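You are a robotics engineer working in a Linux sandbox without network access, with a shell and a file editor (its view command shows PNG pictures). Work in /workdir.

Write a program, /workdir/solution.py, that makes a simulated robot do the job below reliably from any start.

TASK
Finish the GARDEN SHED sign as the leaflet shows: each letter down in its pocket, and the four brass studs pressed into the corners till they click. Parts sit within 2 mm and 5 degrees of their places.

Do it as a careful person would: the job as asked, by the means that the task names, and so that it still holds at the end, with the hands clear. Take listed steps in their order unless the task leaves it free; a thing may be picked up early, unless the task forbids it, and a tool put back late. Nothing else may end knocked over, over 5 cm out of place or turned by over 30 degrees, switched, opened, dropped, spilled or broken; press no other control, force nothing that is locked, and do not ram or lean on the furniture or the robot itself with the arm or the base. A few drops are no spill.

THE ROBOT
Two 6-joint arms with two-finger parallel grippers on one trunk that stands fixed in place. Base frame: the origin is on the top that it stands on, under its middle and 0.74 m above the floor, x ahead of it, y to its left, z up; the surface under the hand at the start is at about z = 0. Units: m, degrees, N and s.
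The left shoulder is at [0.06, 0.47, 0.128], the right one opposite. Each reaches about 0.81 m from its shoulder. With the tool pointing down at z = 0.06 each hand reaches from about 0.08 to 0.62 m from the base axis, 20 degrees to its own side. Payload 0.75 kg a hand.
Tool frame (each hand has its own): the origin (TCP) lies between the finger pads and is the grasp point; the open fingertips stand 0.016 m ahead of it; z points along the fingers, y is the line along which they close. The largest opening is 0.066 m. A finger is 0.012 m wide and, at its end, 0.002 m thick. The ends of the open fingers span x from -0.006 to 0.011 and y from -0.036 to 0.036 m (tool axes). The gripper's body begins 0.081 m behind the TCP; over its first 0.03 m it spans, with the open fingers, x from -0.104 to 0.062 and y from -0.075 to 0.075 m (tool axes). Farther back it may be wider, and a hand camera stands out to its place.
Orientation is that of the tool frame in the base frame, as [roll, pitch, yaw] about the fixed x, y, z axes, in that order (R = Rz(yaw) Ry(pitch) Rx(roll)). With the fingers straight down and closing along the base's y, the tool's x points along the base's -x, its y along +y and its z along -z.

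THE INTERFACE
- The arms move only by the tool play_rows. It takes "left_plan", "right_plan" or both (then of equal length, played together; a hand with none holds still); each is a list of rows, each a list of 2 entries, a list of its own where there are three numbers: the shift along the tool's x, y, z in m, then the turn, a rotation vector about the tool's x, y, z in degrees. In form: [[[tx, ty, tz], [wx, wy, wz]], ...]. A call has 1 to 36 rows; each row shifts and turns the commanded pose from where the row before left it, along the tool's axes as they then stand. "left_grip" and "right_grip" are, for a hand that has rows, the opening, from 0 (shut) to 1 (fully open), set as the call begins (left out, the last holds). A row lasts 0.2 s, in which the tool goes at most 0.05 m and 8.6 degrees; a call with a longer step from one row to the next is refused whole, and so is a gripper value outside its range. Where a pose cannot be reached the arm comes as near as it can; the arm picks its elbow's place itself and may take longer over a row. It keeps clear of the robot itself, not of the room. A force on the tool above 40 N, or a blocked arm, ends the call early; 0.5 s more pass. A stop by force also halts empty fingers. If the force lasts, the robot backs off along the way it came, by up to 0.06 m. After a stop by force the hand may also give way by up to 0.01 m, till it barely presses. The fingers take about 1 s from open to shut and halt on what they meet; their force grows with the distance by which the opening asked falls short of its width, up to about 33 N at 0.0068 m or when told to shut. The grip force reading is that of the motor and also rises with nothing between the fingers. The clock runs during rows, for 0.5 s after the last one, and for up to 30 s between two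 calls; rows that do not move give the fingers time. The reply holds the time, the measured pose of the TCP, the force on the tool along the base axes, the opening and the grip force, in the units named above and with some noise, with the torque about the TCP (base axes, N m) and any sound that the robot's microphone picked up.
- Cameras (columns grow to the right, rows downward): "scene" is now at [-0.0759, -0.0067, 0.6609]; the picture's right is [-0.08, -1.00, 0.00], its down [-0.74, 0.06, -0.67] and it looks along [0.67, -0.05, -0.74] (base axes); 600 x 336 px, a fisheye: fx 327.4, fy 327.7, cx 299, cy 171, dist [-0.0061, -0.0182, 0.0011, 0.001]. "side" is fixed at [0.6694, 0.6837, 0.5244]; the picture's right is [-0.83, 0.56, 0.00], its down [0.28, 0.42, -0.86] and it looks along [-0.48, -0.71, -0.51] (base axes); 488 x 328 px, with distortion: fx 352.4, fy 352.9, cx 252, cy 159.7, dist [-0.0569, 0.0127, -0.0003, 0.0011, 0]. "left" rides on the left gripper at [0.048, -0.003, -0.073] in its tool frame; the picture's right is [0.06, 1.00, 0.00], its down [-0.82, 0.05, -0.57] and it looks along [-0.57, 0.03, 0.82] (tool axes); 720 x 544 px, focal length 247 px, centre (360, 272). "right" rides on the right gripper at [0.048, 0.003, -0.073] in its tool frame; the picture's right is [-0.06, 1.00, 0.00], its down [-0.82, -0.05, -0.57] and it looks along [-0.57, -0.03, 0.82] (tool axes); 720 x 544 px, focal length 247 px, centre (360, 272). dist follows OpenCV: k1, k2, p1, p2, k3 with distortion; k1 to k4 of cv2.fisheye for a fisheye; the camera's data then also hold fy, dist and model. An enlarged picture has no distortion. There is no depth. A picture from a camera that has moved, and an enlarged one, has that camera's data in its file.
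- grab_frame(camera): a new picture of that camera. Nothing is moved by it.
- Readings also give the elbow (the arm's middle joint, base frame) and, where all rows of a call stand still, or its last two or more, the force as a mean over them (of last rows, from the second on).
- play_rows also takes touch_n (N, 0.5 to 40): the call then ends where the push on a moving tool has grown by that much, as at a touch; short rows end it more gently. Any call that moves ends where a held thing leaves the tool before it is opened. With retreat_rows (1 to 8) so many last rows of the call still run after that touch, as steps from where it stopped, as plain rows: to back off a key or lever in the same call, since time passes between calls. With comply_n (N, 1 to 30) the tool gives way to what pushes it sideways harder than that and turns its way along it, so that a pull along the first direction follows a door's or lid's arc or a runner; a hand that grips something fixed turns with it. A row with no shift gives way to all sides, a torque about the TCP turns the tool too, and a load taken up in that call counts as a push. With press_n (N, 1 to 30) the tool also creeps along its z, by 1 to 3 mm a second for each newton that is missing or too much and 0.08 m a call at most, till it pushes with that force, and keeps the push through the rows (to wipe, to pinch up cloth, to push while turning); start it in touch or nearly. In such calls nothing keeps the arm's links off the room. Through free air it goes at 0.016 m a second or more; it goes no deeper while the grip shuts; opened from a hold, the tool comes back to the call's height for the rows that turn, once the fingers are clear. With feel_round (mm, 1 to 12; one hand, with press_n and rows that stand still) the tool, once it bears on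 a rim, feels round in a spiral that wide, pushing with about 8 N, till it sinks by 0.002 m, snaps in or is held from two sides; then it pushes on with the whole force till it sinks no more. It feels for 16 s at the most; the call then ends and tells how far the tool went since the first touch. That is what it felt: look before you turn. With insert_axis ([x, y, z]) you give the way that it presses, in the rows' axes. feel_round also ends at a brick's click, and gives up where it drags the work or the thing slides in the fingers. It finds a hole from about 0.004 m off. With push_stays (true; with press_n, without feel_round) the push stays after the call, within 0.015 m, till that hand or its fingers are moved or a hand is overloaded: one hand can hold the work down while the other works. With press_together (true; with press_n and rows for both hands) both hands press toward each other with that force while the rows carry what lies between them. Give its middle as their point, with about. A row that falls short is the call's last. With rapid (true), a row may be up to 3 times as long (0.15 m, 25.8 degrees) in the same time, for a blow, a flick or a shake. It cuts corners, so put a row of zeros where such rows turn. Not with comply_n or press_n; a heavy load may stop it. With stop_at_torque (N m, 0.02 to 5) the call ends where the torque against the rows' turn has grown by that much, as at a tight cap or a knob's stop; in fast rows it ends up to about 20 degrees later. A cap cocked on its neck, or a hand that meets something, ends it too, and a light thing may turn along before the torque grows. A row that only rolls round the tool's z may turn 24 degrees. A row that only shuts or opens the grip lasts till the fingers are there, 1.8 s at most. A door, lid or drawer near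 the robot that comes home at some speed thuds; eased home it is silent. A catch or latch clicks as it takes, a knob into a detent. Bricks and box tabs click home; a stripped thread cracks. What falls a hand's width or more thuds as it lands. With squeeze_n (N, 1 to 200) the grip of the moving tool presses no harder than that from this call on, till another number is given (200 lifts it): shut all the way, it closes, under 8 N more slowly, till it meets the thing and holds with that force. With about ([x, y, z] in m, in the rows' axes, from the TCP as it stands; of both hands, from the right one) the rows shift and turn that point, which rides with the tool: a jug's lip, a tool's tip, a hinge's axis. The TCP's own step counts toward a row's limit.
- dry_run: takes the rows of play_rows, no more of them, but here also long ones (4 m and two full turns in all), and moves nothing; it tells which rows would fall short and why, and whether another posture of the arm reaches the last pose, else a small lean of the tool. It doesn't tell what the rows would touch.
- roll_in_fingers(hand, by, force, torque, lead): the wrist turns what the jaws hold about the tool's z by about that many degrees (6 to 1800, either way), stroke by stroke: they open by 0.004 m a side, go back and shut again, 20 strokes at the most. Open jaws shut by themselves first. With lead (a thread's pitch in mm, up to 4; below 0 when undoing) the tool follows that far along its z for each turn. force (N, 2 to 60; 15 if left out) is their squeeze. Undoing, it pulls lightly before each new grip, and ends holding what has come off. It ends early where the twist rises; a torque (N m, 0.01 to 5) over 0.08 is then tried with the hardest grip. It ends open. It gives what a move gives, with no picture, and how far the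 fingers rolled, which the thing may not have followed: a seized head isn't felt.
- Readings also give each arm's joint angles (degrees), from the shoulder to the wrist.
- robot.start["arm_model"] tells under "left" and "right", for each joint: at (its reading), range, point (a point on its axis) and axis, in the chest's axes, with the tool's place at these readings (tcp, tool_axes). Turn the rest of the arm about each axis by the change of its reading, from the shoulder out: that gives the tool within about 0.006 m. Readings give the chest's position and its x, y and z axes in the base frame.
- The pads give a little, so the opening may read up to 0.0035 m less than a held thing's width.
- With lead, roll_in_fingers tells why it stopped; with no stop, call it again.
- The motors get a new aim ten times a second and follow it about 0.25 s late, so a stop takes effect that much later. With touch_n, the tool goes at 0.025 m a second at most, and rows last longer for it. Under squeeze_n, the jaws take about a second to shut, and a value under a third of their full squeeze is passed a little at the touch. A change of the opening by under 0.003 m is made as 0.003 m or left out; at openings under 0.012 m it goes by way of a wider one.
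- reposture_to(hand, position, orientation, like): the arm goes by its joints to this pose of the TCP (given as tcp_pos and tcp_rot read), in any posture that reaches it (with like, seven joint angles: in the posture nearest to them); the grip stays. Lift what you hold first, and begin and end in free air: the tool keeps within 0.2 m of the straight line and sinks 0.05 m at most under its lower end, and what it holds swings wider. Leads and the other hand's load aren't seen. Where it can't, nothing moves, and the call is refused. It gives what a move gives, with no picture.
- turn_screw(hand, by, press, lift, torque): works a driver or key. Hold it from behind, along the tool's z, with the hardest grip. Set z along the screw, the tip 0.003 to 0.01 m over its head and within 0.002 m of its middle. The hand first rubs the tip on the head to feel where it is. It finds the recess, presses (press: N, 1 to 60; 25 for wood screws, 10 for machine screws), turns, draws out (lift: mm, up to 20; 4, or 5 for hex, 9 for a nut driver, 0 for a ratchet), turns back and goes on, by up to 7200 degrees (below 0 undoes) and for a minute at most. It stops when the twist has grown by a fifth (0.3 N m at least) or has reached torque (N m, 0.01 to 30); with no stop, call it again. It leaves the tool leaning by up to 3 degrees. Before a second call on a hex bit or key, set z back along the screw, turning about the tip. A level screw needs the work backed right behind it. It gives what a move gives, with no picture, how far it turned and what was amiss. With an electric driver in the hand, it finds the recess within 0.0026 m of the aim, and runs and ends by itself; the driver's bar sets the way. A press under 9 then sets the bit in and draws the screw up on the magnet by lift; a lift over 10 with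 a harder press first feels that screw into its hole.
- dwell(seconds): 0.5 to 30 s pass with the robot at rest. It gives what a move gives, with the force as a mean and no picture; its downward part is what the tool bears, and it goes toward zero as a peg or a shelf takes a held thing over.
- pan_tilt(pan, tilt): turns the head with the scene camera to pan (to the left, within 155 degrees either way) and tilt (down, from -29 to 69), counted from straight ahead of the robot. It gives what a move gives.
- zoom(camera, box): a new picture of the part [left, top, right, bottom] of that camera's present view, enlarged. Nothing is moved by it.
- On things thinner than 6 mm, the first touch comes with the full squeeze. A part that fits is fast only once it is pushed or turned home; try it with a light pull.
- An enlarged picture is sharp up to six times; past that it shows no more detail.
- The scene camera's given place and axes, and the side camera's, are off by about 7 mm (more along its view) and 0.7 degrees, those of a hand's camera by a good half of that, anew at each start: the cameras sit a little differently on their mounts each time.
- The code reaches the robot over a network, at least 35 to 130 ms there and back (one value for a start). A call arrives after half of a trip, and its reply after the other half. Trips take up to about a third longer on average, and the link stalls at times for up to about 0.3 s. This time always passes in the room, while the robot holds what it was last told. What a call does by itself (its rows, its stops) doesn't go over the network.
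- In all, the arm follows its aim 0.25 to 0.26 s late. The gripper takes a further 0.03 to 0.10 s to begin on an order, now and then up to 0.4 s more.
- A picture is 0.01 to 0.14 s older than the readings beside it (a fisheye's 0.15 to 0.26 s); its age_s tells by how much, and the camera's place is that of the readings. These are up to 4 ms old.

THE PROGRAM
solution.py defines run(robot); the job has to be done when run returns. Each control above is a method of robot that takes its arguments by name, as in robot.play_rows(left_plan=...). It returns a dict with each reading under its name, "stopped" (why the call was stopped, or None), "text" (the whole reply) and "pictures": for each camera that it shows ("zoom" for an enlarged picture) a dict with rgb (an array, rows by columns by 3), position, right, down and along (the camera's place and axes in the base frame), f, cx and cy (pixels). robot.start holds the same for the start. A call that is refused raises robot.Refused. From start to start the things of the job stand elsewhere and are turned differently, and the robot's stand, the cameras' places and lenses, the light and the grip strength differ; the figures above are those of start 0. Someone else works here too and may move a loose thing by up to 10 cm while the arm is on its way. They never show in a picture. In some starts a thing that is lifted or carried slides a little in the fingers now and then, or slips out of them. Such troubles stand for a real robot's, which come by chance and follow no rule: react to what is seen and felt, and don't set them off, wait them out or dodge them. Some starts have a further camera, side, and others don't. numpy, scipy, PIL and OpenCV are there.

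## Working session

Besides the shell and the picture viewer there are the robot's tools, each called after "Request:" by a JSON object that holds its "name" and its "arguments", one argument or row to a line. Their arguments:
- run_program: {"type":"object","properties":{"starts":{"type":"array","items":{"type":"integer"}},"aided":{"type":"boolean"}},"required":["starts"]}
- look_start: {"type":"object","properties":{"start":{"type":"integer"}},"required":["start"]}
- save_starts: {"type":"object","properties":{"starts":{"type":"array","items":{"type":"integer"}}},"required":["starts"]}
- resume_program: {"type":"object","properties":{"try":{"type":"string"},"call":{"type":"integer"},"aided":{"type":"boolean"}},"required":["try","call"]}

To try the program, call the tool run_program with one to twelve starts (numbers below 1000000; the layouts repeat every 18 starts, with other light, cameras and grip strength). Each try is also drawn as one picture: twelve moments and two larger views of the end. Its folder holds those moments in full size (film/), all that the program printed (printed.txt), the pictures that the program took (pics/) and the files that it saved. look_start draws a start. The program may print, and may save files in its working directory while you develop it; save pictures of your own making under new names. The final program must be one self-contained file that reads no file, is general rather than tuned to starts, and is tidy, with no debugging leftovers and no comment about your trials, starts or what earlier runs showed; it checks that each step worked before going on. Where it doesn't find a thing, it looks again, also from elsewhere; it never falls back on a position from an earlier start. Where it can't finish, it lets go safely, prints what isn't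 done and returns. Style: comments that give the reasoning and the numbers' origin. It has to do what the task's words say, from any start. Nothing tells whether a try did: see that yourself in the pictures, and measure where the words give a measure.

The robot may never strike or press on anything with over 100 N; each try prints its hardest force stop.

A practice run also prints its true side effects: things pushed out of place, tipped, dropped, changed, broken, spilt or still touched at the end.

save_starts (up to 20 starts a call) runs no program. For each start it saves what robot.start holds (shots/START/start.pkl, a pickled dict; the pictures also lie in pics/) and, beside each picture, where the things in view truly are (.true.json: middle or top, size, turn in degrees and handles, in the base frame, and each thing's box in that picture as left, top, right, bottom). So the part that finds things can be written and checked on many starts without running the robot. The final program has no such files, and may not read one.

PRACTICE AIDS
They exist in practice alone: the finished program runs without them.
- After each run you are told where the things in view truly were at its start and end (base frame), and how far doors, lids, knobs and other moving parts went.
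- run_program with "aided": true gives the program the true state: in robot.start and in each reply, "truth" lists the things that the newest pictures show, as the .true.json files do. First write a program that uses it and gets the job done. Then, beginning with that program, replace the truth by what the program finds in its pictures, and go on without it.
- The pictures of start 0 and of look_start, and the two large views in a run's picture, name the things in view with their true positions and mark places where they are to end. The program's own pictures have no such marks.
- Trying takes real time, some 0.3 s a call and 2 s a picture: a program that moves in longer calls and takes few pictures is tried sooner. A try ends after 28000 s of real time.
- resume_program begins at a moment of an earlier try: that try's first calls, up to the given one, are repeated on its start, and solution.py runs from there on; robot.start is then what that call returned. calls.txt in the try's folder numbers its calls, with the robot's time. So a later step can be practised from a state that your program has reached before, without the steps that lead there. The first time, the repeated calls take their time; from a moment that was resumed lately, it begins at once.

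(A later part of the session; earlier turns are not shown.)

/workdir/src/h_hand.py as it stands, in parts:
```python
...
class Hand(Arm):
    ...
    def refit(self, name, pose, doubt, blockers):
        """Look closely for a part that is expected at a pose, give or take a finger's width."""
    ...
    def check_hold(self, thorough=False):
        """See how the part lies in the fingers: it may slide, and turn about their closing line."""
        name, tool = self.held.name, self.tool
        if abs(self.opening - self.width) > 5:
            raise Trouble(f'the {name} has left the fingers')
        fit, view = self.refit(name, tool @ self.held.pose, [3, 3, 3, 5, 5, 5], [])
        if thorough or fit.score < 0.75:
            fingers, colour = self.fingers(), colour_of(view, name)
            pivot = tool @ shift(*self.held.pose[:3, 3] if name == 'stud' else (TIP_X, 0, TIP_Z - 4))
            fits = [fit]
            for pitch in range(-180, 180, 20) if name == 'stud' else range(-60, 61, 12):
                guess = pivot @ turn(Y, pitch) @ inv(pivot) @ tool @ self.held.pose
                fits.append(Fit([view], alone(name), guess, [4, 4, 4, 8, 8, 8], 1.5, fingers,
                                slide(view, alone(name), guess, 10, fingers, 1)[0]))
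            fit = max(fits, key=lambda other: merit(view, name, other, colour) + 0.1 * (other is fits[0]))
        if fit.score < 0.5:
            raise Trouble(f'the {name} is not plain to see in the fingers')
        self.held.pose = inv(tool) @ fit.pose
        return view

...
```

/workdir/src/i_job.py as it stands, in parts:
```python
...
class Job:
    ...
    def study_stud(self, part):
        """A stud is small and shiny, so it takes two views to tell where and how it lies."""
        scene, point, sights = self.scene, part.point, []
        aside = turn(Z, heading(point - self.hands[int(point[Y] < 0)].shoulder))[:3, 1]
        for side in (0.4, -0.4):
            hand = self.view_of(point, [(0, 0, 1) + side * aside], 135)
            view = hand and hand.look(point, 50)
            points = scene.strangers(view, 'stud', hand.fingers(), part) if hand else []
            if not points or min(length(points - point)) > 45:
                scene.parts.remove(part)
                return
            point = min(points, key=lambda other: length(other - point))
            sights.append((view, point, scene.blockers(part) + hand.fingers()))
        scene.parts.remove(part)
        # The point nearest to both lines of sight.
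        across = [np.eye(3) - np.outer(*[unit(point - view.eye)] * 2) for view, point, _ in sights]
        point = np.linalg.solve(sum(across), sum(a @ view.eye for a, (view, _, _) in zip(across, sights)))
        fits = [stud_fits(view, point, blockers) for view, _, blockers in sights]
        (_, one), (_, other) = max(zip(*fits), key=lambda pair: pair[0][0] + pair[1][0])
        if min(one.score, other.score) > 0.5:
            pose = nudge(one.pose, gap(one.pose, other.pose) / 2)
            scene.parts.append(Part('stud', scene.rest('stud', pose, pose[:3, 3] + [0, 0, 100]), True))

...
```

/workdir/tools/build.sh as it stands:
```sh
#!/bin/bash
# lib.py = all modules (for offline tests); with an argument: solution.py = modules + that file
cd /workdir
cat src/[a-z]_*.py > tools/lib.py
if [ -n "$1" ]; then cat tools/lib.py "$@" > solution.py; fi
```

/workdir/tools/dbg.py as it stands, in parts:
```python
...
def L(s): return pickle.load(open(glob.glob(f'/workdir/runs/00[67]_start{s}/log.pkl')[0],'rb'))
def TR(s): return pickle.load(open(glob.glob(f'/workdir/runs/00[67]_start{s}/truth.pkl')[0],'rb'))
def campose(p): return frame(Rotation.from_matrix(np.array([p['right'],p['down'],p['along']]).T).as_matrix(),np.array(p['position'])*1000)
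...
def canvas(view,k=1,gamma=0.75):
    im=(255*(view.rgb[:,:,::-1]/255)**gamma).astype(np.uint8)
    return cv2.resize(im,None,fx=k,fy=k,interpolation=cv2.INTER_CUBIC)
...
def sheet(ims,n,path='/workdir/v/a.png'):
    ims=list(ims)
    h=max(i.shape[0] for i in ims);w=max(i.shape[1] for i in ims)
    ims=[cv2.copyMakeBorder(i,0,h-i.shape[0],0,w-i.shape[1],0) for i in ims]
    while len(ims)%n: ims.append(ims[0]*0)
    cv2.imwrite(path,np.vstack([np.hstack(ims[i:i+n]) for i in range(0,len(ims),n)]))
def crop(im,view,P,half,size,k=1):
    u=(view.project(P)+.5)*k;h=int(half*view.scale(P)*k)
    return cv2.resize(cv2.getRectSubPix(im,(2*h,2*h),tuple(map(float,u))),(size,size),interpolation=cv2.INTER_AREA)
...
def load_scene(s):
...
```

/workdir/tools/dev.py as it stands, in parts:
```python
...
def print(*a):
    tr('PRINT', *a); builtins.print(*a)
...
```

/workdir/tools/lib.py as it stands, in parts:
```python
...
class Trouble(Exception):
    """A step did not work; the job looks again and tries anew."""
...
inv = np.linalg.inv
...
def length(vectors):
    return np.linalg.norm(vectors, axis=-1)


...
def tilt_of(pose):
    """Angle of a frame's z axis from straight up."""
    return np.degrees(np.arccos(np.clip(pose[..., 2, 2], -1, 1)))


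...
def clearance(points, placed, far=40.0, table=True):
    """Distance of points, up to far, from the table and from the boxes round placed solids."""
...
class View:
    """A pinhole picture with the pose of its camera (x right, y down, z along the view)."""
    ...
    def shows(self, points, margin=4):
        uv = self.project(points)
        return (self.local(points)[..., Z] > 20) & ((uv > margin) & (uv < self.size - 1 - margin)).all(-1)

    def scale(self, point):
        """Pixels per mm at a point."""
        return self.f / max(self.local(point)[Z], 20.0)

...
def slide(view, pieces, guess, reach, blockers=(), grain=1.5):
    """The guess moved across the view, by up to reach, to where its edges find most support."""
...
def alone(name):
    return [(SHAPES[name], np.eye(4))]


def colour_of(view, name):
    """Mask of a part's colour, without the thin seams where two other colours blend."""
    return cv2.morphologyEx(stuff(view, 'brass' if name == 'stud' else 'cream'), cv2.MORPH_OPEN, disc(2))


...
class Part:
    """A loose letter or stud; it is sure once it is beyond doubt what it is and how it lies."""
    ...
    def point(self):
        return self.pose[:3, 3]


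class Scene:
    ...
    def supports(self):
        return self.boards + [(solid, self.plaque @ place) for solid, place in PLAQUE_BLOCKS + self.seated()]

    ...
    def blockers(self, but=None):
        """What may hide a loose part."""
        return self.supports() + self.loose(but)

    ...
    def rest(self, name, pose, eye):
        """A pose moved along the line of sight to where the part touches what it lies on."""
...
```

View /workdir/v/a.png

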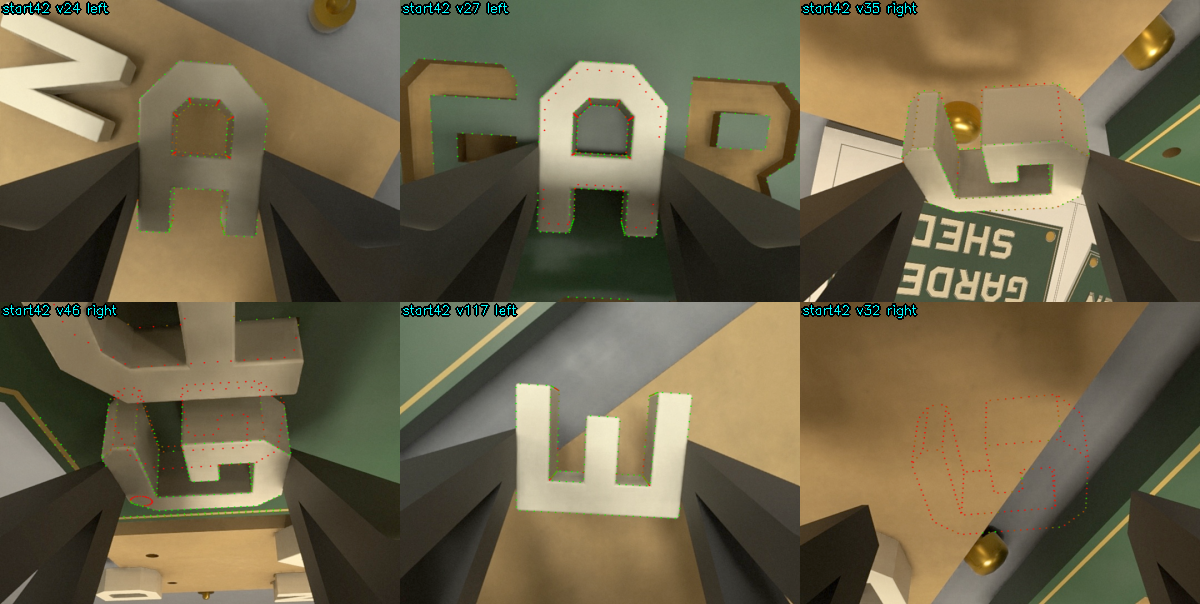

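```bash
cd /workdir && python - <<'E'
p='src/h_hand.py';s=open(p).read()
s=s.replace('''        fit, view = self.refit(name, tool @ self.held.pose, [3, 3, 3, 5, 5, 5], [])
        if thorough or fit.score < 0.75:
            fingers, colour = self.fingers(), colour_of(view, name)''','''        fit, view = self.refit(name, tool @ self.held.pose, [3, 3, 3, 5, 5, 5], self.scene.blockers())
        if thorough or fit.score < 0.7:
            hidden, colour = self.scene.blockers() + self.fingers(), colour_of(view, name)''')
s=s.replace('''1.5, fingers,
                                slide(view, alone(name), guess, 10, fingers, 1)[0]))''','''1.5, hidden,
                                slide(view, alone(name), guess, 10, hidden, 1)[0]))''')
s=s.replace('''        if fit.score < 0.5:
            raise Trouble(f'the {name} is not plain to see in the fingers')
        self.held.pose = inv(tool) @ fit.pose
''','''        # In the hand's own shadow even a true fit finds few edges; a worse one changes nothing.
        if fit.score > 0.45:
            self.held.pose = inv(tool) @ fit.pose
''')
open(p,'w').write(s)
p='src/i_job.py';s=open(p).read()
s=s.replace('''            scene.parts.append(Part('stud', scene.rest('stud', pose, pose[:3, 3] + [0, 0, 100]), True))''',
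'''            # An upright stud may have its peg in a hole; any other lies on top of something.
            pose = pose if tilt_of(pose) < 20 else scene.rest('stud', pose, pose[:3, 3] + [0, 0, 100])
            scene.parts.append(Part('stud', pose, True))''')
open(p,'w').write(s)
E
tools/build.sh tools/dev.py
cat > tools/t4.py <<'E'
from dbg import *
lg=L(29);ims=[]
for t in TR(29):
    if 'stud' in t['name'] or 'board' in t['name'] or 'plaque' in t['name']: print(t['name'],t['centre'],t.get('tilt'),t['yaw'])
P=np.array([380,126,9.])
for e in lg:
    if e['cam'] in('left','right'):
        v=View(e['pic'],campose(e['pic']))
        if v.shows(P,30) and v.scale(P)>1.2: ims.append((v.scale(P),crop(canvas(v),v,P,60,300)))
ims.sort(key=lambda x:-x[0]);sheet([i for _,i in ims[:4]],4)
sc=load_scene(29);p=[p for p in sc.parts if p.name=='stud' and length(p.point-P)<30][0];print(p.pose,sc.plaque[:3,3],[b[:3,3] for _,b in sc.boards])
print('gap to plaque',clearance(p.point[None],sc.supports()[2:],table=False),'board',clearance(p.point[None],sc.boards,table=False))
E
python tools/t4.py
```

```text
shed plaque [0.39, -0.055, 0.014] 0 -90.0
brass corner stud [0.38, 0.126, 0.009] 90 -170.0
brass corner stud [0.541, 0.173, 0.009] 180 -115.0
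brass corner stud [0.48, -0.3, 0.02] 0 -90.0
brass corner stud [0.421, -0.452, 0.009] 180 36.0
[[ -0.     0.17  -0.98 370.45]
 [ -0.    -0.98  -0.17 118.54]
 [ -1.     0.     0.     9.  ]
 [  0.     0.     0.     1.  ]] [379.72 -62.34  27.  ] [array([ 366.85, -347.26,   17.  ]), array([373.  , 222.97,  17.  ])]
gap to plaque [12.77] board [24.46]
```

View /workdir/v/a.png

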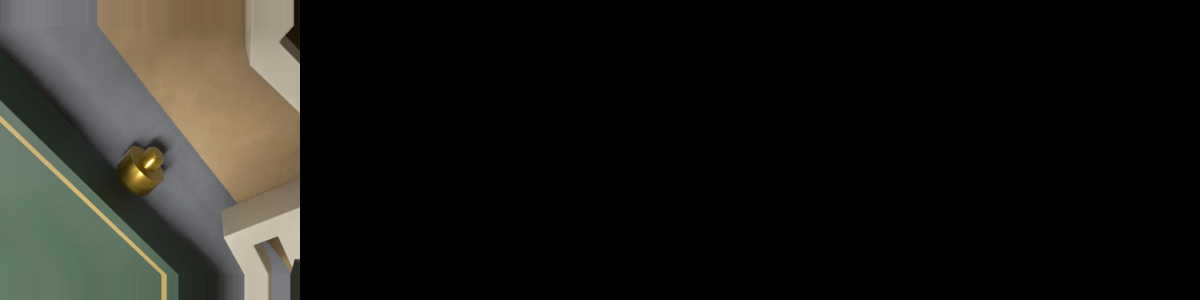

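Request:
{"name": "run_program", "arguments": {
  "starts": [54,55,56,58,59,61,62,63,64,65,66,67]
}}

```text
start 54: the program ran to its end; ended at 1045 s after 704 calls; force stops 0; side effects: none; picture: runs/013_start54/film.png
truly, at the start (base frame, m): shed plaque middle [0.39, -0.055, 0.014], turned -90.0 degrees; cut g letter middle [0.398, -0.289, 0.026], turned 163.0 degrees; cut a letter middle [0.503, 0.186, 0.026], turned 51.0 degrees; cut r letter middle [0.258, 0.298, 0.026], turned -117.0 degrees; cut d letter middle [0.265, -0.276, 0.026], turned 81.0 degrees; cut e letter middle [0.344, 0.26, 0.026], turned -112.0 degrees; cut n letter middle [0.24, 0.2, 0.018], turned 166.0 degrees; cut s letter middle [0.288, -0.352, 0.026], turned -121.0 degrees; cut h letter middle [0.518, -0.387, 0.023], turned 116.0 degrees; cut e letter middle [0.294, -0.431, 0.019], turned 164.0 degrees; cut d letter middle [0.382, 0.193, 0.026], turned -92.0 degrees; brass corner stud middle [0.455, 0.326, 0.009], turned -179.0 degrees; brass corner stud middle [0.425, 0.126, 0.009], turned 171.0 degrees; brass corner stud middle [0.48, -0.3, 0.02], turned -90.0 degrees; brass corner stud middle [0.471, -0.229, 0.009], turned 28.0 degrees; letter board middle [0.38, 0.23, 0.009], turned -90.0 degrees
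truly, at the end (base frame, m): shed plaque middle [0.39, -0.055, 0.014], turned -90.0 degrees; cut g letter middle [0.414, 0.053, 0.029], turned -90.0 degrees; cut a letter middle [0.414, 0.009, 0.029], turned -90.0 degrees; cut r letter middle [0.414, -0.033, 0.029], turned -90.0 degrees; cut d letter middle [0.413, -0.076, 0.029], turned -90.0 degrees; cut e letter middle [0.341, -0.076, 0.029], turned -90.0 degrees; cut n letter middle [0.413, -0.162, 0.029], turned -90.0 degrees; cut s letter middle [0.342, 0.01, 0.029], turned 90.0 degrees; cut h letter middle [0.342, -0.033, 0.029], turned 90.0 degrees; cut e letter middle [0.414, -0.119, 0.029], turned -90.0 degrees; cut d letter middle [0.342, -0.119, 0.029], turned -90.0 degrees; brass corner stud middle [0.316, 0.093, 0.03], turned 35.0 degrees; brass corner stud middle [0.316, -0.203, 0.03], turned -74.0 degrees; brass corner stud middle [0.442, -0.203, 0.03], turned -109.0 degrees; brass corner stud middle [0.442, 0.093, 0.03], turned 22.0 degrees; blue t-shirt middle [0.36, -0.707, 0.011], its own corners (two of the hem, then the upper outer ends) [[0.314, -0.55, 0.009], [0.406, -0.55, 0.01], [0.46, -0.652, 0.01], [0.259, -0.652, 0.01]], the middle of its top edge [0.36, -0.524, 0.002], 29% lying open
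Trying again: the N is not where it was
The sign is finished.

start 55: the program ran to its end; ended at 820 s after 592 calls; force stops 0; side effects: none; picture: runs/013_start55/film.png
truly, at the start (base frame, m): shed plaque middle [0.345, -0.057, 0.014], turned 18.0 degrees; cut g letter middle [0.386, -0.277, 0.026], turned 17.0 degrees; cut a letter middle [0.367, 0.297, 0.026], turned 10.0 degrees; cut r letter middle [0.268, 0.306, 0.026], turned -18.0 degrees; cut d letter middle [0.432, -0.34, 0.026], turned -96.0 degrees; cut e letter middle [0.418, 0.155, 0.026], turned 109.0 degrees; cut n letter middle [0.327, 0.2, 0.026], turned 115.0 degrees; cut s letter middle [0.26, -0.275, 0.026], turned 148.0 degrees; cut h letter middle [0.372, -0.405, 0.026], turned 25.0 degrees; cut e letter middle [0.3, -0.401, 0.026], turned 21.0 degrees; cut d letter middle [0.477, 0.203, 0.026], turned -2.0 degrees; brass corner stud middle [0.48, 0.27, 0.02], turned -90.0 degrees; brass corner stud middle [0.546, 0.296, 0.009], turned 56.0 degrees; brass corner stud middle [0.48, -0.3, 0.02], turned -90.0 degrees; letter board middle [0.38, 0.23, 0.009], turned -90.0 degrees; spelling board middle [0.38, -0.34, 0.009], turned -90.0 degrees
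truly, at the end (base frame, m): shed plaque middle [0.345, -0.056, 0.014], turned 18.0 degrees; cut g letter middle [0.235, -0.067, 0.029], turned 18.0 degrees; cut a letter middle [0.276, -0.054, 0.029], turned 19.0 degrees; cut r letter middle [0.316, -0.04, 0.029], turned 18.0 degrees; cut d letter middle [0.358, -0.027, 0.029], turned 19.0 degrees; cut e letter middle [0.38, -0.095, 0.029], turned 18.0 degrees; cut n letter middle [0.439, 0.001, 0.029], turned -162.0 degrees; cut s letter middle [0.299, -0.122, 0.029], turned -162.0 degrees; cut h letter middle [0.339, -0.109, 0.029], turned 18.0 degrees; cut e letter middle [0.398, -0.013, 0.029], turned 18.0 degrees; cut d letter middle [0.421, -0.082, 0.029], turned 18.0 degrees; brass corner stud middle [0.469, 0.04, 0.03], turned 89.0 degrees; brass corner stud middle [0.508, -0.08, 0.03], turned -119.0 degrees; brass corner stud middle [0.227, -0.173, 0.03], turned -100.0 degrees; brass corner stud middle [0.188, -0.054, 0.03], turned 146.0 degrees; blue t-shirt middle [0.36, -0.707, 0.011], its own corners (two of the hem, then the upper outer ends) [[0.314, -0.55, 0.009], [0.406, -0.55, 0.01], [0.46, -0.652, 0.01], [0.259, -0.652, 0.01]], the middle of its top edge [0.36, -0.524, 0.002], 29% lying open
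Trying again: the G is not where it was
The sign is finished.

start 56: the program ran to its end; ended at 1445 s after 932 calls; force stops 0; side effects: none; picture: runs/013_start56/film.png
truly, at the start (base frame, m): shed plaque middle [0.36, -0.101, 0.014], turned 5.0 degrees; cut g letter middle [0.497, -0.433, 0.017], turned 90.0 degrees; cut a letter middle [0.339, 0.294, 0.026], turned 176.0 degrees; cut r letter middle [0.269, 0.318, 0.022], turned -41.0 degrees; cut d letter middle [0.429, -0.291, 0.026], turned -148.0 degrees; cut e letter middle [0.261, 0.235, 0.026], turned -61.0 degrees; cut n letter middle [0.244, 0.143, 0.021], turned -43.0 degrees; cut s letter middle [0.285, -0.403, 0.026], turned -124.0 degrees; cut h letter middle [0.297, -0.238, 0.017], turned -67.0 degrees; cut e letter middle [0.466, -0.364, 0.026], turned 65.0 degrees; cut d letter middle [0.432, 0.23, 0.026], turned -104.0 degrees; brass corner stud middle [0.48, 0.19, 0.02], turned -90.0 degrees; brass corner stud middle [0.48, -0.3, 0.02], turned -90.0 degrees; brass corner stud middle [0.542, -0.263, 0.009], turned -69.0 degrees; letter board middle [0.38, 0.23, 0.009], turned -90.0 degrees; spelling board middle [0.38, -0.34, 0.009], turned -90.0 degrees
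truly, at the end (base frame, m): shed plaque middle [0.36, -0.101, 0.014], turned 5.0 degrees; cut g letter middle [0.251, -0.086, 0.029], turned 5.0 degrees; cut a letter middle [0.294, -0.082, 0.029], turned 5.0 degrees; cut r letter middle [0.337, -0.078, 0.029], turned 5.0 degrees; cut d letter middle [0.38, -0.075, 0.029], turned 5.0 degrees; cut e letter middle [0.386, -0.147, 0.029], turned 5.0 degrees; cut n letter middle [0.465, -0.068, 0.029], turned -175.0 degrees; cut s letter middle [0.3, -0.154, 0.029], turned -175.0 degrees; cut h letter middle [0.343, -0.15, 0.029], turned -175.0 degrees; cut e letter middle [0.422, -0.072, 0.029], turned 5.0 degrees; cut d letter middle [0.429, -0.143, 0.029], turned 5.0 degrees; brass corner stud middle [0.514, -0.162, 0.03], turned 38.0 degrees; brass corner stud middle [0.209, -0.061, 0.03], turned 144.0 degrees; brass corner stud middle [0.219, -0.187, 0.03], turned -163.0 degrees; brass corner stud middle [0.542, -0.263, 0.009], turned -69.0 degrees; blue t-shirt middle [0.36, -0.707, 0.011], its own corners (two of the hem, then the upper outer ends) [[0.315, -0.55, 0.009], [0.407, -0.549, 0.01], [0.46, -0.652, 0.01], [0.259, -0.652, 0.01]], the middle of its top edge [0.36, -0.524, 0.002], 29% lying open
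Trying again: the R cannot go in as it is held now
Trying again: no stud can be reached
Trying again: no stud can be reached
Trying again: no stud can be reached
Trying again: no stud can be reached
Trying again: no stud can be reached
Trying again: no stud can be reached
Trying again: no stud can be reached
Not done: stud (place 12) is not in

start 58: the program ran to its end; ended at 929 s after 630 calls; force stops 0; side effects: none; picture: runs/013_start58/film.png
truly, at the start (base frame, m): shed plaque middle [0.354, -0.016, 0.014], turned -169.0 degrees; cut g letter middle [0.39, -0.397, 0.017], turned -51.0 degrees; cut a letter middle [0.348, 0.343, 0.026], turned -97.0 degrees; cut r letter middle [0.266, 0.351, 0.026], turned 41.0 degrees; cut d letter middle [0.43, -0.188, 0.017], turned -99.0 degrees; cut e letter middle [0.36, 0.264, 0.026], turned -71.0 degrees; cut n letter middle [0.248, 0.282, 0.026], turned -99.0 degrees; cut s letter middle [0.273, -0.198, 0.02], turned 141.0 degrees; cut h letter middle [0.433, -0.282, 0.026], turned 5.0 degrees; cut e letter middle [0.29, -0.33, 0.026], turned -94.0 degrees; cut d letter middle [0.418, 0.309, 0.026], turned -99.0 degrees; brass corner stud middle [0.463, 0.353, 0.02], turned -85.0 degrees; brass corner stud middle [0.47, 0.274, 0.02], turned -85.0 degrees; brass corner stud middle [0.556, -0.356, 0.009], turned -124.0 degrees; brass corner stud middle [0.48, -0.33, 0.02], turned -90.0 degrees; spelling board middle [0.38, -0.29, 0.009], turned -90.0 degrees
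truly, at the end (base frame, m): shed plaque middle [0.354, -0.016, 0.014], turned -169.0 degrees; cut g letter middle [0.464, -0.019, 0.029], turned -169.0 degrees; cut a letter middle [0.422, -0.027, 0.029], turned -169.0 degrees; cut r letter middle [0.379, -0.036, 0.029], turned -169.0 degrees; cut d letter middle [0.282, 0.019, 0.029], turned -169.0 degrees; cut e letter middle [0.323, 0.027, 0.029], turned -169.0 degrees; cut n letter middle [0.252, -0.06, 0.029], turned 11.0 degrees; cut s letter middle [0.408, 0.043, 0.029], turned 11.0 degrees; cut h letter middle [0.366, 0.035, 0.029], turned -169.0 degrees; cut e letter middle [0.295, -0.051, 0.029], turned -169.0 degrees; cut d letter middle [0.337, -0.043, 0.029], turned -169.0 degrees; brass corner stud middle [0.195, 0.029, 0.03], turned 23.0 degrees; brass corner stud middle [0.485, 0.084, 0.03], turned -104.0 degrees; brass corner stud middle [0.509, -0.04, 0.03], turned 128.0 degrees; brass corner stud middle [0.218, -0.095, 0.03], turned -141.0 degrees; blue t-shirt middle [0.36, -0.657, 0.011], its own corners (two of the hem, then the upper outer ends) [[0.315, -0.5, 0.009], [0.407, -0.499, 0.01], [0.46, -0.602, 0.01], [0.259, -0.602, 0.01]], the middle of its top edge [0.36, -0.474, 0.002], 29% lying open
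The sign is finished.

start 59: the program ran to its end; ended at 895 s after 618 calls; force stops 0; side effects: none; picture: runs/013_start59/film.png
truly, at the start (base frame, m): shed plaque middle [0.336, -0.068, 0.014], turned 17.0 degrees; cut g letter middle [0.363, -0.264, 0.026], turned -25.0 degrees; cut a letter middle [0.384, 0.296, 0.026], turned -30.0 degrees; cut r letter middle [0.276, 0.302, 0.026], turned 16.0 degrees; cut d letter middle [0.433, -0.284, 0.026], turned -132.0 degrees; cut e letter middle [0.368, 0.19, 0.026], turned -77.0 degrees; cut n letter middle [0.262, 0.213, 0.026], turned 148.0 degrees; cut s letter middle [0.298, -0.281, 0.026], turned 95.0 degrees; cut h letter middle [0.37, -0.38, 0.026], turned -79.0 degrees; cut e letter middle [0.273, -0.351, 0.026], turned -62.0 degrees; cut d letter middle [0.43, 0.182, 0.026], turned 6.0 degrees; brass corner stud middle [0.48, 0.267, 0.02], turned -91.0 degrees; brass corner stud middle [0.358, 0.09, 0.008], turned -132.0 degrees; brass corner stud middle [0.438, -0.478, 0.008], turned 5.0 degrees; brass corner stud middle [0.48, -0.38, 0.02], turned -90.0 degrees; letter board middle [0.379, 0.23, 0.009], turned -91.0 degrees
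truly, at the end (base frame, m): shed plaque middle [0.336, -0.067, 0.014], turned 17.0 degrees; cut g letter middle [0.226, -0.075, 0.029], turned 17.0 degrees; cut a letter middle [0.267, -0.063, 0.029], turned 17.0 degrees; cut r letter middle [0.309, -0.05, 0.029], turned 17.0 degrees; cut d letter middle [0.349, -0.038, 0.029], turned 17.0 degrees; cut e letter middle [0.37, -0.107, 0.029], turned 17.0 degrees; cut n letter middle [0.432, -0.013, 0.029], turned 17.0 degrees; cut s letter middle [0.288, -0.131, 0.029], turned 17.0 degrees; cut h letter middle [0.329, -0.119, 0.029], turned -163.0 degrees; cut e letter middle [0.391, -0.025, 0.029], turned 17.0 degrees; cut d letter middle [0.412, -0.095, 0.029], turned 17.0 degrees; brass corner stud middle [0.499, -0.095, 0.03], turned 93.0 degrees; brass corner stud middle [0.463, 0.026, 0.03], turned 107.0 degrees; brass corner stud middle [0.179, -0.06, 0.03], turned -104.0 degrees; brass corner stud middle [0.216, -0.181, 0.03], turned -35.0 degrees; blue t-shirt middle [0.36, -0.707, 0.011], its own corners (two of the hem, then the upper outer ends) [[0.314, -0.55, 0.009], [0.406, -0.55, 0.01], [0.46, -0.652, 0.01], [0.259, -0.652, 0.01]], the middle of its top edge [0.36, -0.524, 0.002], 29% lying open
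The sign is finished.

start 61: the program ran to its end; ended at 911 s after 611 calls; force stops 0; side effects: none; picture: runs/013_start61/film.png
truly, at the start (base frame, m): shed plaque middle [0.346, -0.069, 0.014], turned 177.0 degrees; cut g letter middle [0.384, -0.246, 0.019], turned 1.0 degrees; cut a letter middle [0.403, 0.227, 0.026], turned -130.0 degrees; cut r letter middle [0.237, 0.241, 0.02], turned -90.0 degrees; cut d letter middle [0.449, -0.294, 0.026], turned 49.0 degrees; cut e letter middle [0.369, 0.157, 0.026], turned -165.0 degrees; cut n letter middle [0.288, 0.141, 0.022], turned 19.0 degrees; cut s letter middle [0.299, -0.275, 0.026], turned 78.0 degrees; cut h letter middle [0.534, -0.258, 0.017], turned 1.0 degrees; cut e letter middle [0.409, -0.393, 0.026], turned -71.0 degrees; cut d letter middle [0.432, 0.158, 0.026], turned 152.0 degrees; brass corner stud middle [0.519, 0.146, 0.009], turned 73.0 degrees; brass corner stud middle [0.544, -0.359, 0.009], turned -110.0 degrees; brass corner stud middle [0.48, -0.38, 0.02], turned -90.0 degrees; letter board middle [0.38, 0.23, 0.009], turned -90.0 degrees; leaflet middle [0.65, 0.008, 0.133], turned -91.0 degrees
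truly, at the end (base frame, m): shed plaque middle [0.346, -0.069, 0.014], turned 177.0 degrees; cut g letter middle [0.453, -0.097, 0.029], turned 177.0 degrees; cut a letter middle [0.41, -0.096, 0.029], turned 177.0 degrees; cut r letter middle [0.366, -0.094, 0.029], turned 178.0 degrees; cut d letter middle [0.323, -0.092, 0.029], turned 178.0 degrees; cut e letter middle [0.327, -0.02, 0.029], turned 177.0 degrees; cut n letter middle [0.237, -0.088, 0.029], turned -3.0 degrees; cut s letter middle [0.413, -0.024, 0.029], turned 177.0 degrees; cut h letter middle [0.37, -0.022, 0.029], turned 177.0 degrees; cut e letter middle [0.281, -0.09, 0.029], turned 178.0 degrees; cut d letter middle [0.284, -0.018, 0.029], turned 178.0 degrees; brass corner stud middle [0.196, -0.114, 0.03], turned 9.0 degrees; brass corner stud middle [0.202, 0.012, 0.03], turned 110.0 degrees; brass corner stud middle [0.497, -0.002, 0.03], turned -108.0 degrees; brass corner stud middle [0.492, -0.128, 0.03], turned 76.0 degrees; blue t-shirt middle [0.36, -0.707, 0.011], its own corners (two of the hem, then the upper outer ends) [[0.315, -0.55, 0.009], [0.407, -0.549, 0.01], [0.46, -0.652, 0.01], [0.259, -0.652, 0.01]], the middle of its top edge [0.36, -0.524, 0.002], 29% lying open
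The sign is finished.

start 62: the program ran to its end; ended at 1291 s after 821 calls; force stops 0; side effects: none; picture: runs/013_start62/film.png
truly, at the start (base frame, m): shed plaque middle [0.361, 0.026, 0.014], turned 6.0 degrees; cut g letter middle [0.274, -0.222, 0.026], turned 17.0 degrees; cut a letter middle [0.365, 0.314, 0.026], turned -155.0 degrees; cut r letter middle [0.518, 0.25, 0.018], turned 117.0 degrees; cut d letter middle [0.348, -0.244, 0.026], turned -73.0 degrees; cut e letter middle [0.48, 0.429, 0.019], turned -172.0 degrees; cut n letter middle [0.278, 0.304, 0.026], turned -40.0 degrees; cut s letter middle [0.266, -0.146, 0.017], turned 90.0 degrees; cut h letter middle [0.42, -0.306, 0.026], turned 19.0 degrees; cut e letter middle [0.338, -0.314, 0.026], turned 162.0 degrees; cut d letter middle [0.256, 0.382, 0.026], turned 73.0 degrees; brass corner stud middle [0.415, 0.246, 0.009], turned -97.0 degrees; brass corner stud middle [0.325, 0.247, 0.009], turned 98.0 degrees; brass corner stud middle [0.48, -0.2, 0.02], turned -90.0 degrees; brass corner stud middle [0.549, -0.209, 0.009], turned 116.0 degrees; letter board middle [0.38, 0.335, 0.009], turned -90.0 degrees
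truly, at the end (base frame, m): shed plaque middle [0.362, 0.026, 0.014], turned 6.0 degrees; cut g letter middle [0.252, 0.038, 0.029], turned 7.0 degrees; cut a letter middle [0.294, 0.043, 0.029], turned 6.0 degrees; cut r letter middle [0.338, 0.047, 0.029], turned 6.0 degrees; cut d letter middle [0.431, -0.014, 0.029], turned 6.0 degrees; cut e letter middle [0.423, 0.057, 0.029], turned 6.0 degrees; cut n letter middle [0.466, 0.062, 0.029], turned 6.0 degrees; cut s letter middle [0.303, -0.029, 0.029], turned 6.0 degrees; cut h letter middle [0.345, -0.024, 0.029], turned -174.0 degrees; cut e letter middle [0.388, -0.019, 0.029], turned 6.0 degrees; cut d letter middle [0.381, 0.052, 0.029], turned 6.0 degrees; brass corner stud middle [0.223, -0.064, 0.03], turned 68.0 degrees; brass corner stud middle [0.209, 0.061, 0.03], turned -144.0 degrees; brass corner stud middle [0.517, -0.031, 0.03], turned -69.0 degrees; brass corner stud middle [0.549, -0.209, 0.009], turned 116.0 degrees; blue t-shirt middle [0.36, -0.607, 0.011], its own corners (two of the hem, then the upper outer ends) [[0.314, -0.45, 0.009], [0.406, -0.45, 0.01], [0.46, -0.552, 0.01], [0.259, -0.552, 0.01]], the middle of its top edge [0.36, -0.424, 0.002], 29% lying open
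Trying again: no stud can be reached
Trying again: no stud can be reached
Trying again: no stud can be reached
Trying again: no stud can be reached
Trying again: no stud can be reached
Trying again: no stud can be reached
Trying again: no stud can be reached
Trying again: no stud can be reached
Not done: stud (place 12) is not in

start 63: the program ran to its end; ended at 981 s after 666 calls; force stops 0; side effects: none; picture: runs/013_start63/film.png
truly, at the start (base frame, m): shed plaque middle [0.418, -0.062, 0.014], turned -92.0 degrees; cut g letter middle [0.47, -0.432, 0.018], turned -90.0 degrees; cut a letter middle [0.362, 0.276, 0.026], turned -105.0 degrees; cut r letter middle [0.282, 0.28, 0.026], turned -88.0 degrees; cut d letter middle [0.362, -0.32, 0.026], turned -90.0 degrees; cut e letter middle [0.382, 0.16, 0.026], turned -19.0 degrees; cut n letter middle [0.253, 0.22, 0.026], turned 65.0 degrees; cut s letter middle [0.499, -0.28, 0.026], turned 165.0 degrees; cut h letter middle [0.373, -0.418, 0.026], turned 56.0 degrees; cut e letter middle [0.28, -0.402, 0.026], turned 39.0 degrees; cut d letter middle [0.425, 0.261, 0.026], turned 176.0 degrees; brass corner stud middle [0.556, 0.283, 0.009], turned -93.0 degrees; brass corner stud middle [0.489, 0.117, 0.009], turned -79.0 degrees; brass corner stud middle [0.254, -0.251, 0.009], turned -92.0 degrees; brass corner stud middle [0.48, -0.38, 0.02], turned -90.0 degrees; letter board middle [0.375, 0.235, 0.009], turned -93.0 degrees
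truly, at the end (base frame, m): shed plaque middle [0.418, -0.062, 0.014], turned -92.0 degrees; cut g letter middle [0.446, 0.045, 0.029], turned -91.0 degrees; cut a letter middle [0.445, 0.002, 0.029], turned -92.0 degrees; cut r letter middle [0.443, -0.041, 0.029], turned -92.0 degrees; cut d letter middle [0.442, -0.084, 0.029], turned -92.0 degrees; cut e letter middle [0.37, -0.081, 0.029], turned -92.0 degrees; cut n letter middle [0.439, -0.17, 0.029], turned 88.0 degrees; cut s letter middle [0.372, 0.004, 0.029], turned -92.0 degrees; cut h letter middle [0.371, -0.038, 0.029], turned -92.0 degrees; cut e letter middle [0.441, -0.127, 0.029], turned -92.0 degrees; cut d letter middle [0.369, -0.125, 0.029], turned -92.0 degrees; brass corner stud middle [0.466, -0.211, 0.03], turned 114.0 degrees; brass corner stud middle [0.475, 0.085, 0.03], turned -34.0 degrees; brass corner stud middle [0.34, -0.207, 0.03], turned -172.0 degrees; brass corner stud middle [0.349, 0.088, 0.03], turned -41.0 degrees; blue t-shirt middle [0.36, -0.707, 0.011], its own corners (two of the hem, then the upper outer ends) [[0.314, -0.55, 0.009], [0.406, -0.55, 0.01], [0.46, -0.652, 0.01], [0.259, -0.652, 0.01]], the middle of its top edge [0.36, -0.524, 0.002], 29% lying open
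The sign is finished.

start 64: the program ran to its end; ended at 776 s after 539 calls; force stops 0; side effects: none; picture: runs/013_start64/film.png
truly, at the start (base frame, m): shed plaque middle [0.317, 0.035, 0.014], turned -98.0 degrees; cut g letter middle [0.47, -0.297, 0.026], turned -2.0 degrees; cut a letter middle [0.365, 0.37, 0.026], turned -102.0 degrees; cut r letter middle [0.298, 0.402, 0.026], turned -91.0 degrees; cut d letter middle [0.384, -0.219, 0.026], turned -14.0 degrees; cut e letter middle [0.447, 0.259, 0.026], turned 74.0 degrees; cut n letter middle [0.263, 0.333, 0.026], turned 83.0 degrees; cut s letter middle [0.293, -0.236, 0.026], turned 99.0 degrees; cut h letter middle [0.37, -0.28, 0.026], turned -79.0 degrees; cut e letter middle [0.294, -0.32, 0.026], turned -38.0 degrees; cut d letter middle [0.366, 0.252, 0.026], turned -66.0 degrees; brass corner stud middle [0.557, 0.396, 0.009], turned -92.0 degrees; brass corner stud middle [0.463, 0.46, 0.009], turned -2.0 degrees; brass corner stud middle [0.48, -0.2, 0.02], turned -90.0 degrees; brass corner stud middle [0.559, -0.181, 0.009], turned 88.0 degrees; spelling board middle [0.38, -0.24, 0.009], turned -90.0 degrees
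truly, at the end (base frame, m): shed plaque middle [0.317, 0.035, 0.014], turned -98.0 degrees; cut g letter middle [0.355, 0.139, 0.029], turned -98.0 degrees; cut a letter middle [0.349, 0.096, 0.029], turned -98.0 degrees; cut r letter middle [0.344, 0.054, 0.029], turned -98.0 degrees; cut d letter middle [0.26, -0.022, 0.029], turned -98.0 degrees; cut e letter middle [0.267, 0.021, 0.029], turned -98.0 degrees; cut n letter middle [0.326, -0.074, 0.029], turned -98.0 degrees; cut s letter middle [0.278, 0.106, 0.029], turned -98.0 degrees; cut h letter middle [0.272, 0.063, 0.029], turned 82.0 degrees; cut e letter middle [0.332, -0.031, 0.029], turned -98.0 degrees; cut d letter middle [0.338, 0.011, 0.029], turned -98.0 degrees; brass corner stud middle [0.348, -0.118, 0.03], turned -174.0 degrees; brass corner stud middle [0.388, 0.175, 0.03], turned -149.0 degrees; brass corner stud middle [0.223, -0.101, 0.03], turned -98.0 degrees; brass corner stud middle [0.263, 0.192, 0.03], turned 124.0 degrees; blue t-shirt middle [0.36, -0.607, 0.011], its own corners (two of the hem, then the upper outer ends) [[0.314, -0.45, 0.009], [0.406, -0.45, 0.01], [0.46, -0.552, 0.01], [0.259, -0.552, 0.01]], the middle of its top edge [0.36, -0.424, 0.002], 29% lying open
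Trying again: the A is not where it was
The sign is finished.

start 65: the program ran to its end; ended at 1016 s after 655 calls; force stops 0; side effects: none; picture: runs/013_start65/film.png
truly, at the start (base frame, m): shed plaque middle [0.39, -0.055, 0.014], turned -90.0 degrees; cut g letter middle [0.521, -0.365, 0.02], turned -92.0 degrees; cut a letter middle [0.277, 0.319, 0.022], turned -129.0 degrees; cut r letter middle [0.368, 0.207, 0.026], turned -167.0 degrees; cut d letter middle [0.431, -0.263, 0.026], turned 90.0 degrees; cut e letter middle [0.431, 0.163, 0.026], turned -10.0 degrees; cut n letter middle [0.267, 0.213, 0.026], turned -176.0 degrees; cut s letter middle [0.295, -0.314, 0.026], turned -43.0 degrees; cut h letter middle [0.39, -0.345, 0.026], turned 19.0 degrees; cut e letter middle [0.29, -0.38, 0.026], turned -94.0 degrees; cut d letter middle [0.438, 0.288, 0.026], turned -43.0 degrees; brass corner stud middle [0.38, 0.126, 0.009], turned -170.0 degrees; brass corner stud middle [0.541, 0.173, 0.009], turned -115.0 degrees; brass corner stud middle [0.48, -0.3, 0.02], turned -90.0 degrees; brass corner stud middle [0.421, -0.452, 0.009], turned 36.0 degrees; letter board middle [0.38, 0.23, 0.009], turned -90.0 degrees
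truly, at the end (base frame, m): shed plaque middle [0.39, -0.055, 0.014], turned -90.0 degrees; cut g letter middle [0.414, 0.053, 0.029], turned -90.0 degrees; cut a letter middle [0.414, 0.009, 0.029], turned -90.0 degrees; cut r letter middle [0.414, -0.034, 0.029], turned -90.0 degrees; cut d letter middle [0.414, -0.076, 0.029], turned -90.0 degrees; cut e letter middle [0.342, -0.076, 0.029], turned -90.0 degrees; cut n letter middle [0.414, -0.163, 0.029], turned 90.0 degrees; cut s letter middle [0.342, 0.01, 0.029], turned -90.0 degrees; cut h letter middle [0.342, -0.033, 0.029], turned 90.0 degrees; cut e letter middle [0.414, -0.12, 0.029], turned -90.0 degrees; cut d letter middle [0.342, -0.12, 0.029], turned -90.0 degrees; brass corner stud middle [0.316, -0.203, 0.03], turned -119.0 degrees; brass corner stud middle [0.442, 0.093, 0.03], turned -11.0 degrees; brass corner stud middle [0.442, -0.203, 0.03], turned 81.0 degrees; brass corner stud middle [0.316, 0.093, 0.03], turned -176.0 degrees; blue t-shirt middle [0.36, -0.707, 0.011], its own corners (two of the hem, then the upper outer ends) [[0.314, -0.55, 0.009], [0.406, -0.55, 0.01], [0.46, -0.652, 0.01], [0.259, -0.652, 0.01]], the middle of its top edge [0.36, -0.524, 0.002], 29% lying open
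Trying again: the D is not where it was
The sign is finished.

start 66: the program ran to its end; ended at 994 s after 679 calls; force stops 0; side effects: none; picture: runs/013_start66/film.png
truly, at the start (base frame, m): shed plaque middle [0.336, -0.091, 0.014], turned 173.0 degrees; cut g letter middle [0.355, -0.236, 0.017], turned 145.0 degrees; cut a letter middle [0.393, 0.307, 0.026], turned -141.0 degrees; cut r letter middle [0.283, 0.299, 0.026], turned 162.0 degrees; cut d letter middle [0.432, -0.34, 0.026], turned -96.0 degrees; cut e letter middle [0.425, 0.185, 0.026], turned 124.0 degrees; cut n letter middle [0.276, 0.197, 0.026], turned -35.0 degrees; cut s letter middle [0.262, -0.28, 0.026], turned 52.0 degrees; cut h letter middle [0.299, -0.406, 0.026], turned -131.0 degrees; cut e letter middle [0.372, -0.31, 0.026], turned 1.0 degrees; cut d letter middle [0.471, 0.259, 0.026], turned 6.0 degrees; brass corner stud middle [0.487, 0.358, 0.009], turned -1.0 degrees; brass corner stud middle [0.285, 0.14, 0.009], turned 39.0 degrees; brass corner stud middle [0.48, -0.3, 0.02], turned -90.0 degrees; brass corner stud middle [0.542, -0.406, 0.009], turned -29.0 degrees; letter board middle [0.38, 0.23, 0.009], turned -90.0 degrees
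truly, at the end (base frame, m): shed plaque middle [0.336, -0.091, 0.014], turned 173.0 degrees; cut g letter middle [0.44, -0.128, 0.029], turned 173.0 degrees; cut a letter middle [0.397, -0.123, 0.029], turned 173.0 degrees; cut r letter middle [0.354, -0.117, 0.029], turned 173.0 degrees; cut d letter middle [0.312, -0.112, 0.029], turned 173.0 degrees; cut e letter middle [0.32, -0.041, 0.029], turned 173.0 degrees; cut n letter middle [0.226, -0.102, 0.029], turned 173.0 degrees; cut s letter middle [0.406, -0.051, 0.029], turned 173.0 degrees; cut h letter middle [0.363, -0.046, 0.029], turned 173.0 degrees; cut e letter middle [0.269, -0.107, 0.029], turned 173.0 degrees; cut d letter middle [0.278, -0.035, 0.029], turned 173.0 degrees; brass corner stud middle [0.476, -0.161, 0.03], turned 153.0 degrees; brass corner stud middle [0.198, 0.0, 0.03], turned -166.0 degrees; brass corner stud middle [0.183, -0.125, 0.03], turned -58.0 degrees; brass corner stud middle [0.492, -0.036, 0.03], turned -42.0 degrees; blue t-shirt middle [0.36, -0.707, 0.011], its own corners (two of the hem, then the upper outer ends) [[0.315, -0.55, 0.009], [0.407, -0.549, 0.01], [0.46, -0.652, 0.01], [0.259, -0.652, 0.01]], the middle of its top edge [0.36, -0.524, 0.002], 29% lying open
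Trying again: the N does not find its way in
Trying again: the D is not where it was
The sign is finished.

start 67: the program ran to its end; ended at 1096 s after 787 calls; force stops 0; side effects: none; picture: runs/013_start67/film.png
truly, at the start (base frame, m): shed plaque middle [0.39, -0.055, 0.014], turned -90.0 degrees; cut g letter middle [0.28, -0.398, 0.026], turned 129.0 degrees; cut a letter middle [0.357, 0.33, 0.017], turned 66.0 degrees; cut r letter middle [0.474, 0.324, 0.018], turned 78.0 degrees; cut d letter middle [0.432, -0.304, 0.026], turned -124.0 degrees; cut e letter middle [0.37, 0.19, 0.026], turned -76.0 degrees; cut n letter middle [0.301, 0.183, 0.026], turned 30.0 degrees; cut s letter middle [0.521, -0.417, 0.018], turned -44.0 degrees; cut h letter middle [0.264, -0.306, 0.026], turned 7.0 degrees; cut e letter middle [0.368, -0.418, 0.026], turned -115.0 degrees; cut d letter middle [0.447, 0.173, 0.026], turned 11.0 degrees; brass corner stud middle [0.48, 0.27, 0.02], turned -90.0 degrees; brass corner stud middle [0.497, 0.101, 0.009], turned 0.0 degrees; brass corner stud middle [0.4, -0.251, 0.009], turned -145.0 degrees; brass corner stud middle [0.519, -0.28, 0.009], turned 48.0 degrees; letter board middle [0.38, 0.23, 0.009], turned -90.0 degrees
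truly, at the end (base frame, m): shed plaque middle [0.39, -0.055, 0.014], turned -90.0 degrees; cut g letter middle [0.414, 0.053, 0.029], turned -90.0 degrees; cut a letter middle [0.414, 0.01, 0.029], turned -90.0 degrees; cut r letter middle [0.414, -0.034, 0.029], turned -90.0 degrees; cut d letter middle [0.414, -0.076, 0.029], turned -90.0 degrees; cut e letter middle [0.342, -0.077, 0.029], turned -90.0 degrees; cut n letter middle [0.414, -0.162, 0.029], turned -90.0 degrees; cut s letter middle [0.342, 0.01, 0.029], turned 90.0 degrees; cut h letter middle [0.342, -0.034, 0.029], turned 90.0 degrees; cut e letter middle [0.414, -0.12, 0.029], turned -90.0 degrees; cut d letter middle [0.342, -0.119, 0.029], turned -90.0 degrees; brass corner stud middle [0.316, 0.093, 0.03], turned -127.0 degrees; brass corner stud middle [0.442, 0.093, 0.03], turned -54.0 degrees; brass corner stud middle [0.442, -0.203, 0.03], turned 25.0 degrees; brass corner stud middle [0.316, -0.203, 0.03], turned 118.0 degrees; blue t-shirt middle [0.36, -0.707, 0.011], its own corners (two of the hem, then the upper outer ends) [[0.315, -0.55, 0.009], [0.407, -0.549, 0.01], [0.46, -0.652, 0.01], [0.259, -0.652, 0.01]], the middle of its top edge [0.36, -0.524, 0.002], 29% lying open
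Trying again: the R does not find its way in
Trying again: the E does not find its way in
Trying again: the S does not find its way in
The sign is finished.
```

```bash
cd /workdir; python tools/sum.py 013 | cut -c1-260 | grep -v 'no stud can'; for s in 56 62; do grep -E 'STUDY stud \[5|route stud \[5' runs/013_start$s/trace.txt | cut -c1-150 | sed -n '1,3p;$p'; done
```

```text
013_start54 1044s real 1465 F24 phantoms 0 lA>... rG>. lR>.... lN44v rN rN>. rD>.. rE30>. rH34>.. rS>.... lE>.... lD>.... ro>.P lo90v lo48>.P ro180v ro90v lo48>.P lo180v lo90v ro48>.P LOW v70:N0.24
      c192 v70 Trying again: the N is not where it was
013_start55 819s real 1265 F25 phantoms 1 lA>.. rG rG>. lR>. lN>. rD>. rE>. rH>.... rS>.. lE>. lD>. ro>.P lo>.p!P ro>.P lo180v lo90v ro48>.P LOW v37:G0.17
      c95 v37 Trying again: the G is not where it was
013_start56 1445s real 1757 F21 phantoms 22 lA>... rG40>.. lR31>>.. rN39>.... rD>.. rE>. rH89v rH>... rS>... lEv rE>.. lDv rD>. lo>.P ro>.P lo90v ro48>.P LOW v27:A0.64 v46:G0.67 v74:R0.64 v76:R0.58
      c175 v68 Trying again: the R cannot go in as it is held now
      c932 v327 Not done: stud (place 12) is not in
013_start58 929s real 1396 F21 phantoms 1 lA>.. rG91v rG>. lR>. lN>.. lD>.... rE>. rH>. rS34>. lE>. rD89v lD>. ro>.(proud 1.4)P lo>.P lo>.P ro90v ro48>.p!P  
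013_start59 894s real 1521 F26 phantoms 0 lA>. rG>.. lR>. lN>.. rD>.... rE>. rH>. rS>. lE>. lD>.. ro48>.P lo48>.p!p!p!P ro>.P lov ro>.P  
013_start61 910s real 1250 F23 phantoms 1 lAv rA>. rG30>. lR32v rR>.. lN32>. rD>. rE>.. rH90v rH>. rS>. lE>. lD>. lo>.P lo>.P ro>....P ro180v ro90v ro48>.P  
013_start62 1291s real 1529 F20 phantoms 29 lA>.. rG>. lR43>. lN>... lD>. lE29>. rH>. rS40>. rE>. rD>. lo>.P lo>.(proud 1.7)P ro>.P  
      c821 v303 Not done: stud (place 12) is not in
013_start63 981s real 1332 F21 phantoms 1 lA>. rG42v lG>... lR>.. lNv rN>. rD>. rE>...... rH>. rS>. lE>. lD>.... ro>.P lo90v ro48>.P rov lo>.P lo180v lo90v lo48>.P LOW v135:E0.68
013_start64 775s real 1053 F22 phantoms 0 lA lA>. rG>. lR>. lN>... lD>. rE>. rH>. rS>. lE>. rD>.. ro>.P lo90v lo48>.P lo90v ro48>.P ro90v lo48>.P LOW v21:A0.18
      c53 v21 Trying again: the A is not where it was
013_start65 1015s real 1302 F20 phantoms 4 lA33>.. rG34v lG>. lR>. lNv rN>.. rD>. rE>. rH>. rS>. lE>.. lD lD>. ro>.P lo90v ro48>.(proud 1.2)P ro180v ro90v lo48>.P lo180v lo90v lo48>.P LOW v126:E0.68 v135:D0.06
      c379 v135 Trying again: the D is not where it was
013_start66 994s real 1430 F21 phantoms 0 lAv rA>.. rG89v rG>. lRv rR>... lN>.........>... rD rD>. rE>. rH>. rS>. lE>.. lD>. lo>.P ro>.(proud 1.2)P lo90v ro48>.P ro180v ro90v ro48>.P LOW v99:D0.20
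      c258 v86 Trying again: the N does not find its way in
      c298 v99 Trying again: the D is not where it was
013_start67 1095s real 1603 F28 phantoms 0 lA90v lA>. rG>.. lR44>.........>. lNv rN>. rD>. rE>.........>... rH>. rS47>.........>. lE>. lD>...... ro>.P ro>.P lo>.P lo90v lo48>.P  
      c208 v76 Trying again: the R does not find its way in
      c372 v131 Trying again: the E does not find its way in
      c504 v176 Trying again: the S does not find its way in
  43     78 v17  STUDY stud [532.0 -260.0 12.0 t0 az0 h0] -> 
 108    173 v43  STUDY stud [532.0 -260.0 12.0 t0 az0 h0] -> 
 155    249 v59  STUDY stud [532.0 -260.0 12.0 t0 az0 h0] -> 
 902   1400 v316 STUDY stud [532.0 -260.0 12.0 t0 az0 h0] -> 
  37     69 v14  STUDY stud [546.0 -202.0 12.0 t0 az0 h0] -> 
  93    164 v36  STUDY stud [546.0 -202.0 12.0 t0 az0 h0] -> 
 127    213 v49  STUDY stud [546.0 -202.0 12.0 t0 az0 h0] -> 
 811   1280 v300 STUDY stud [548.0 -202.0 12.0 t0 az0 h0] -> 
```

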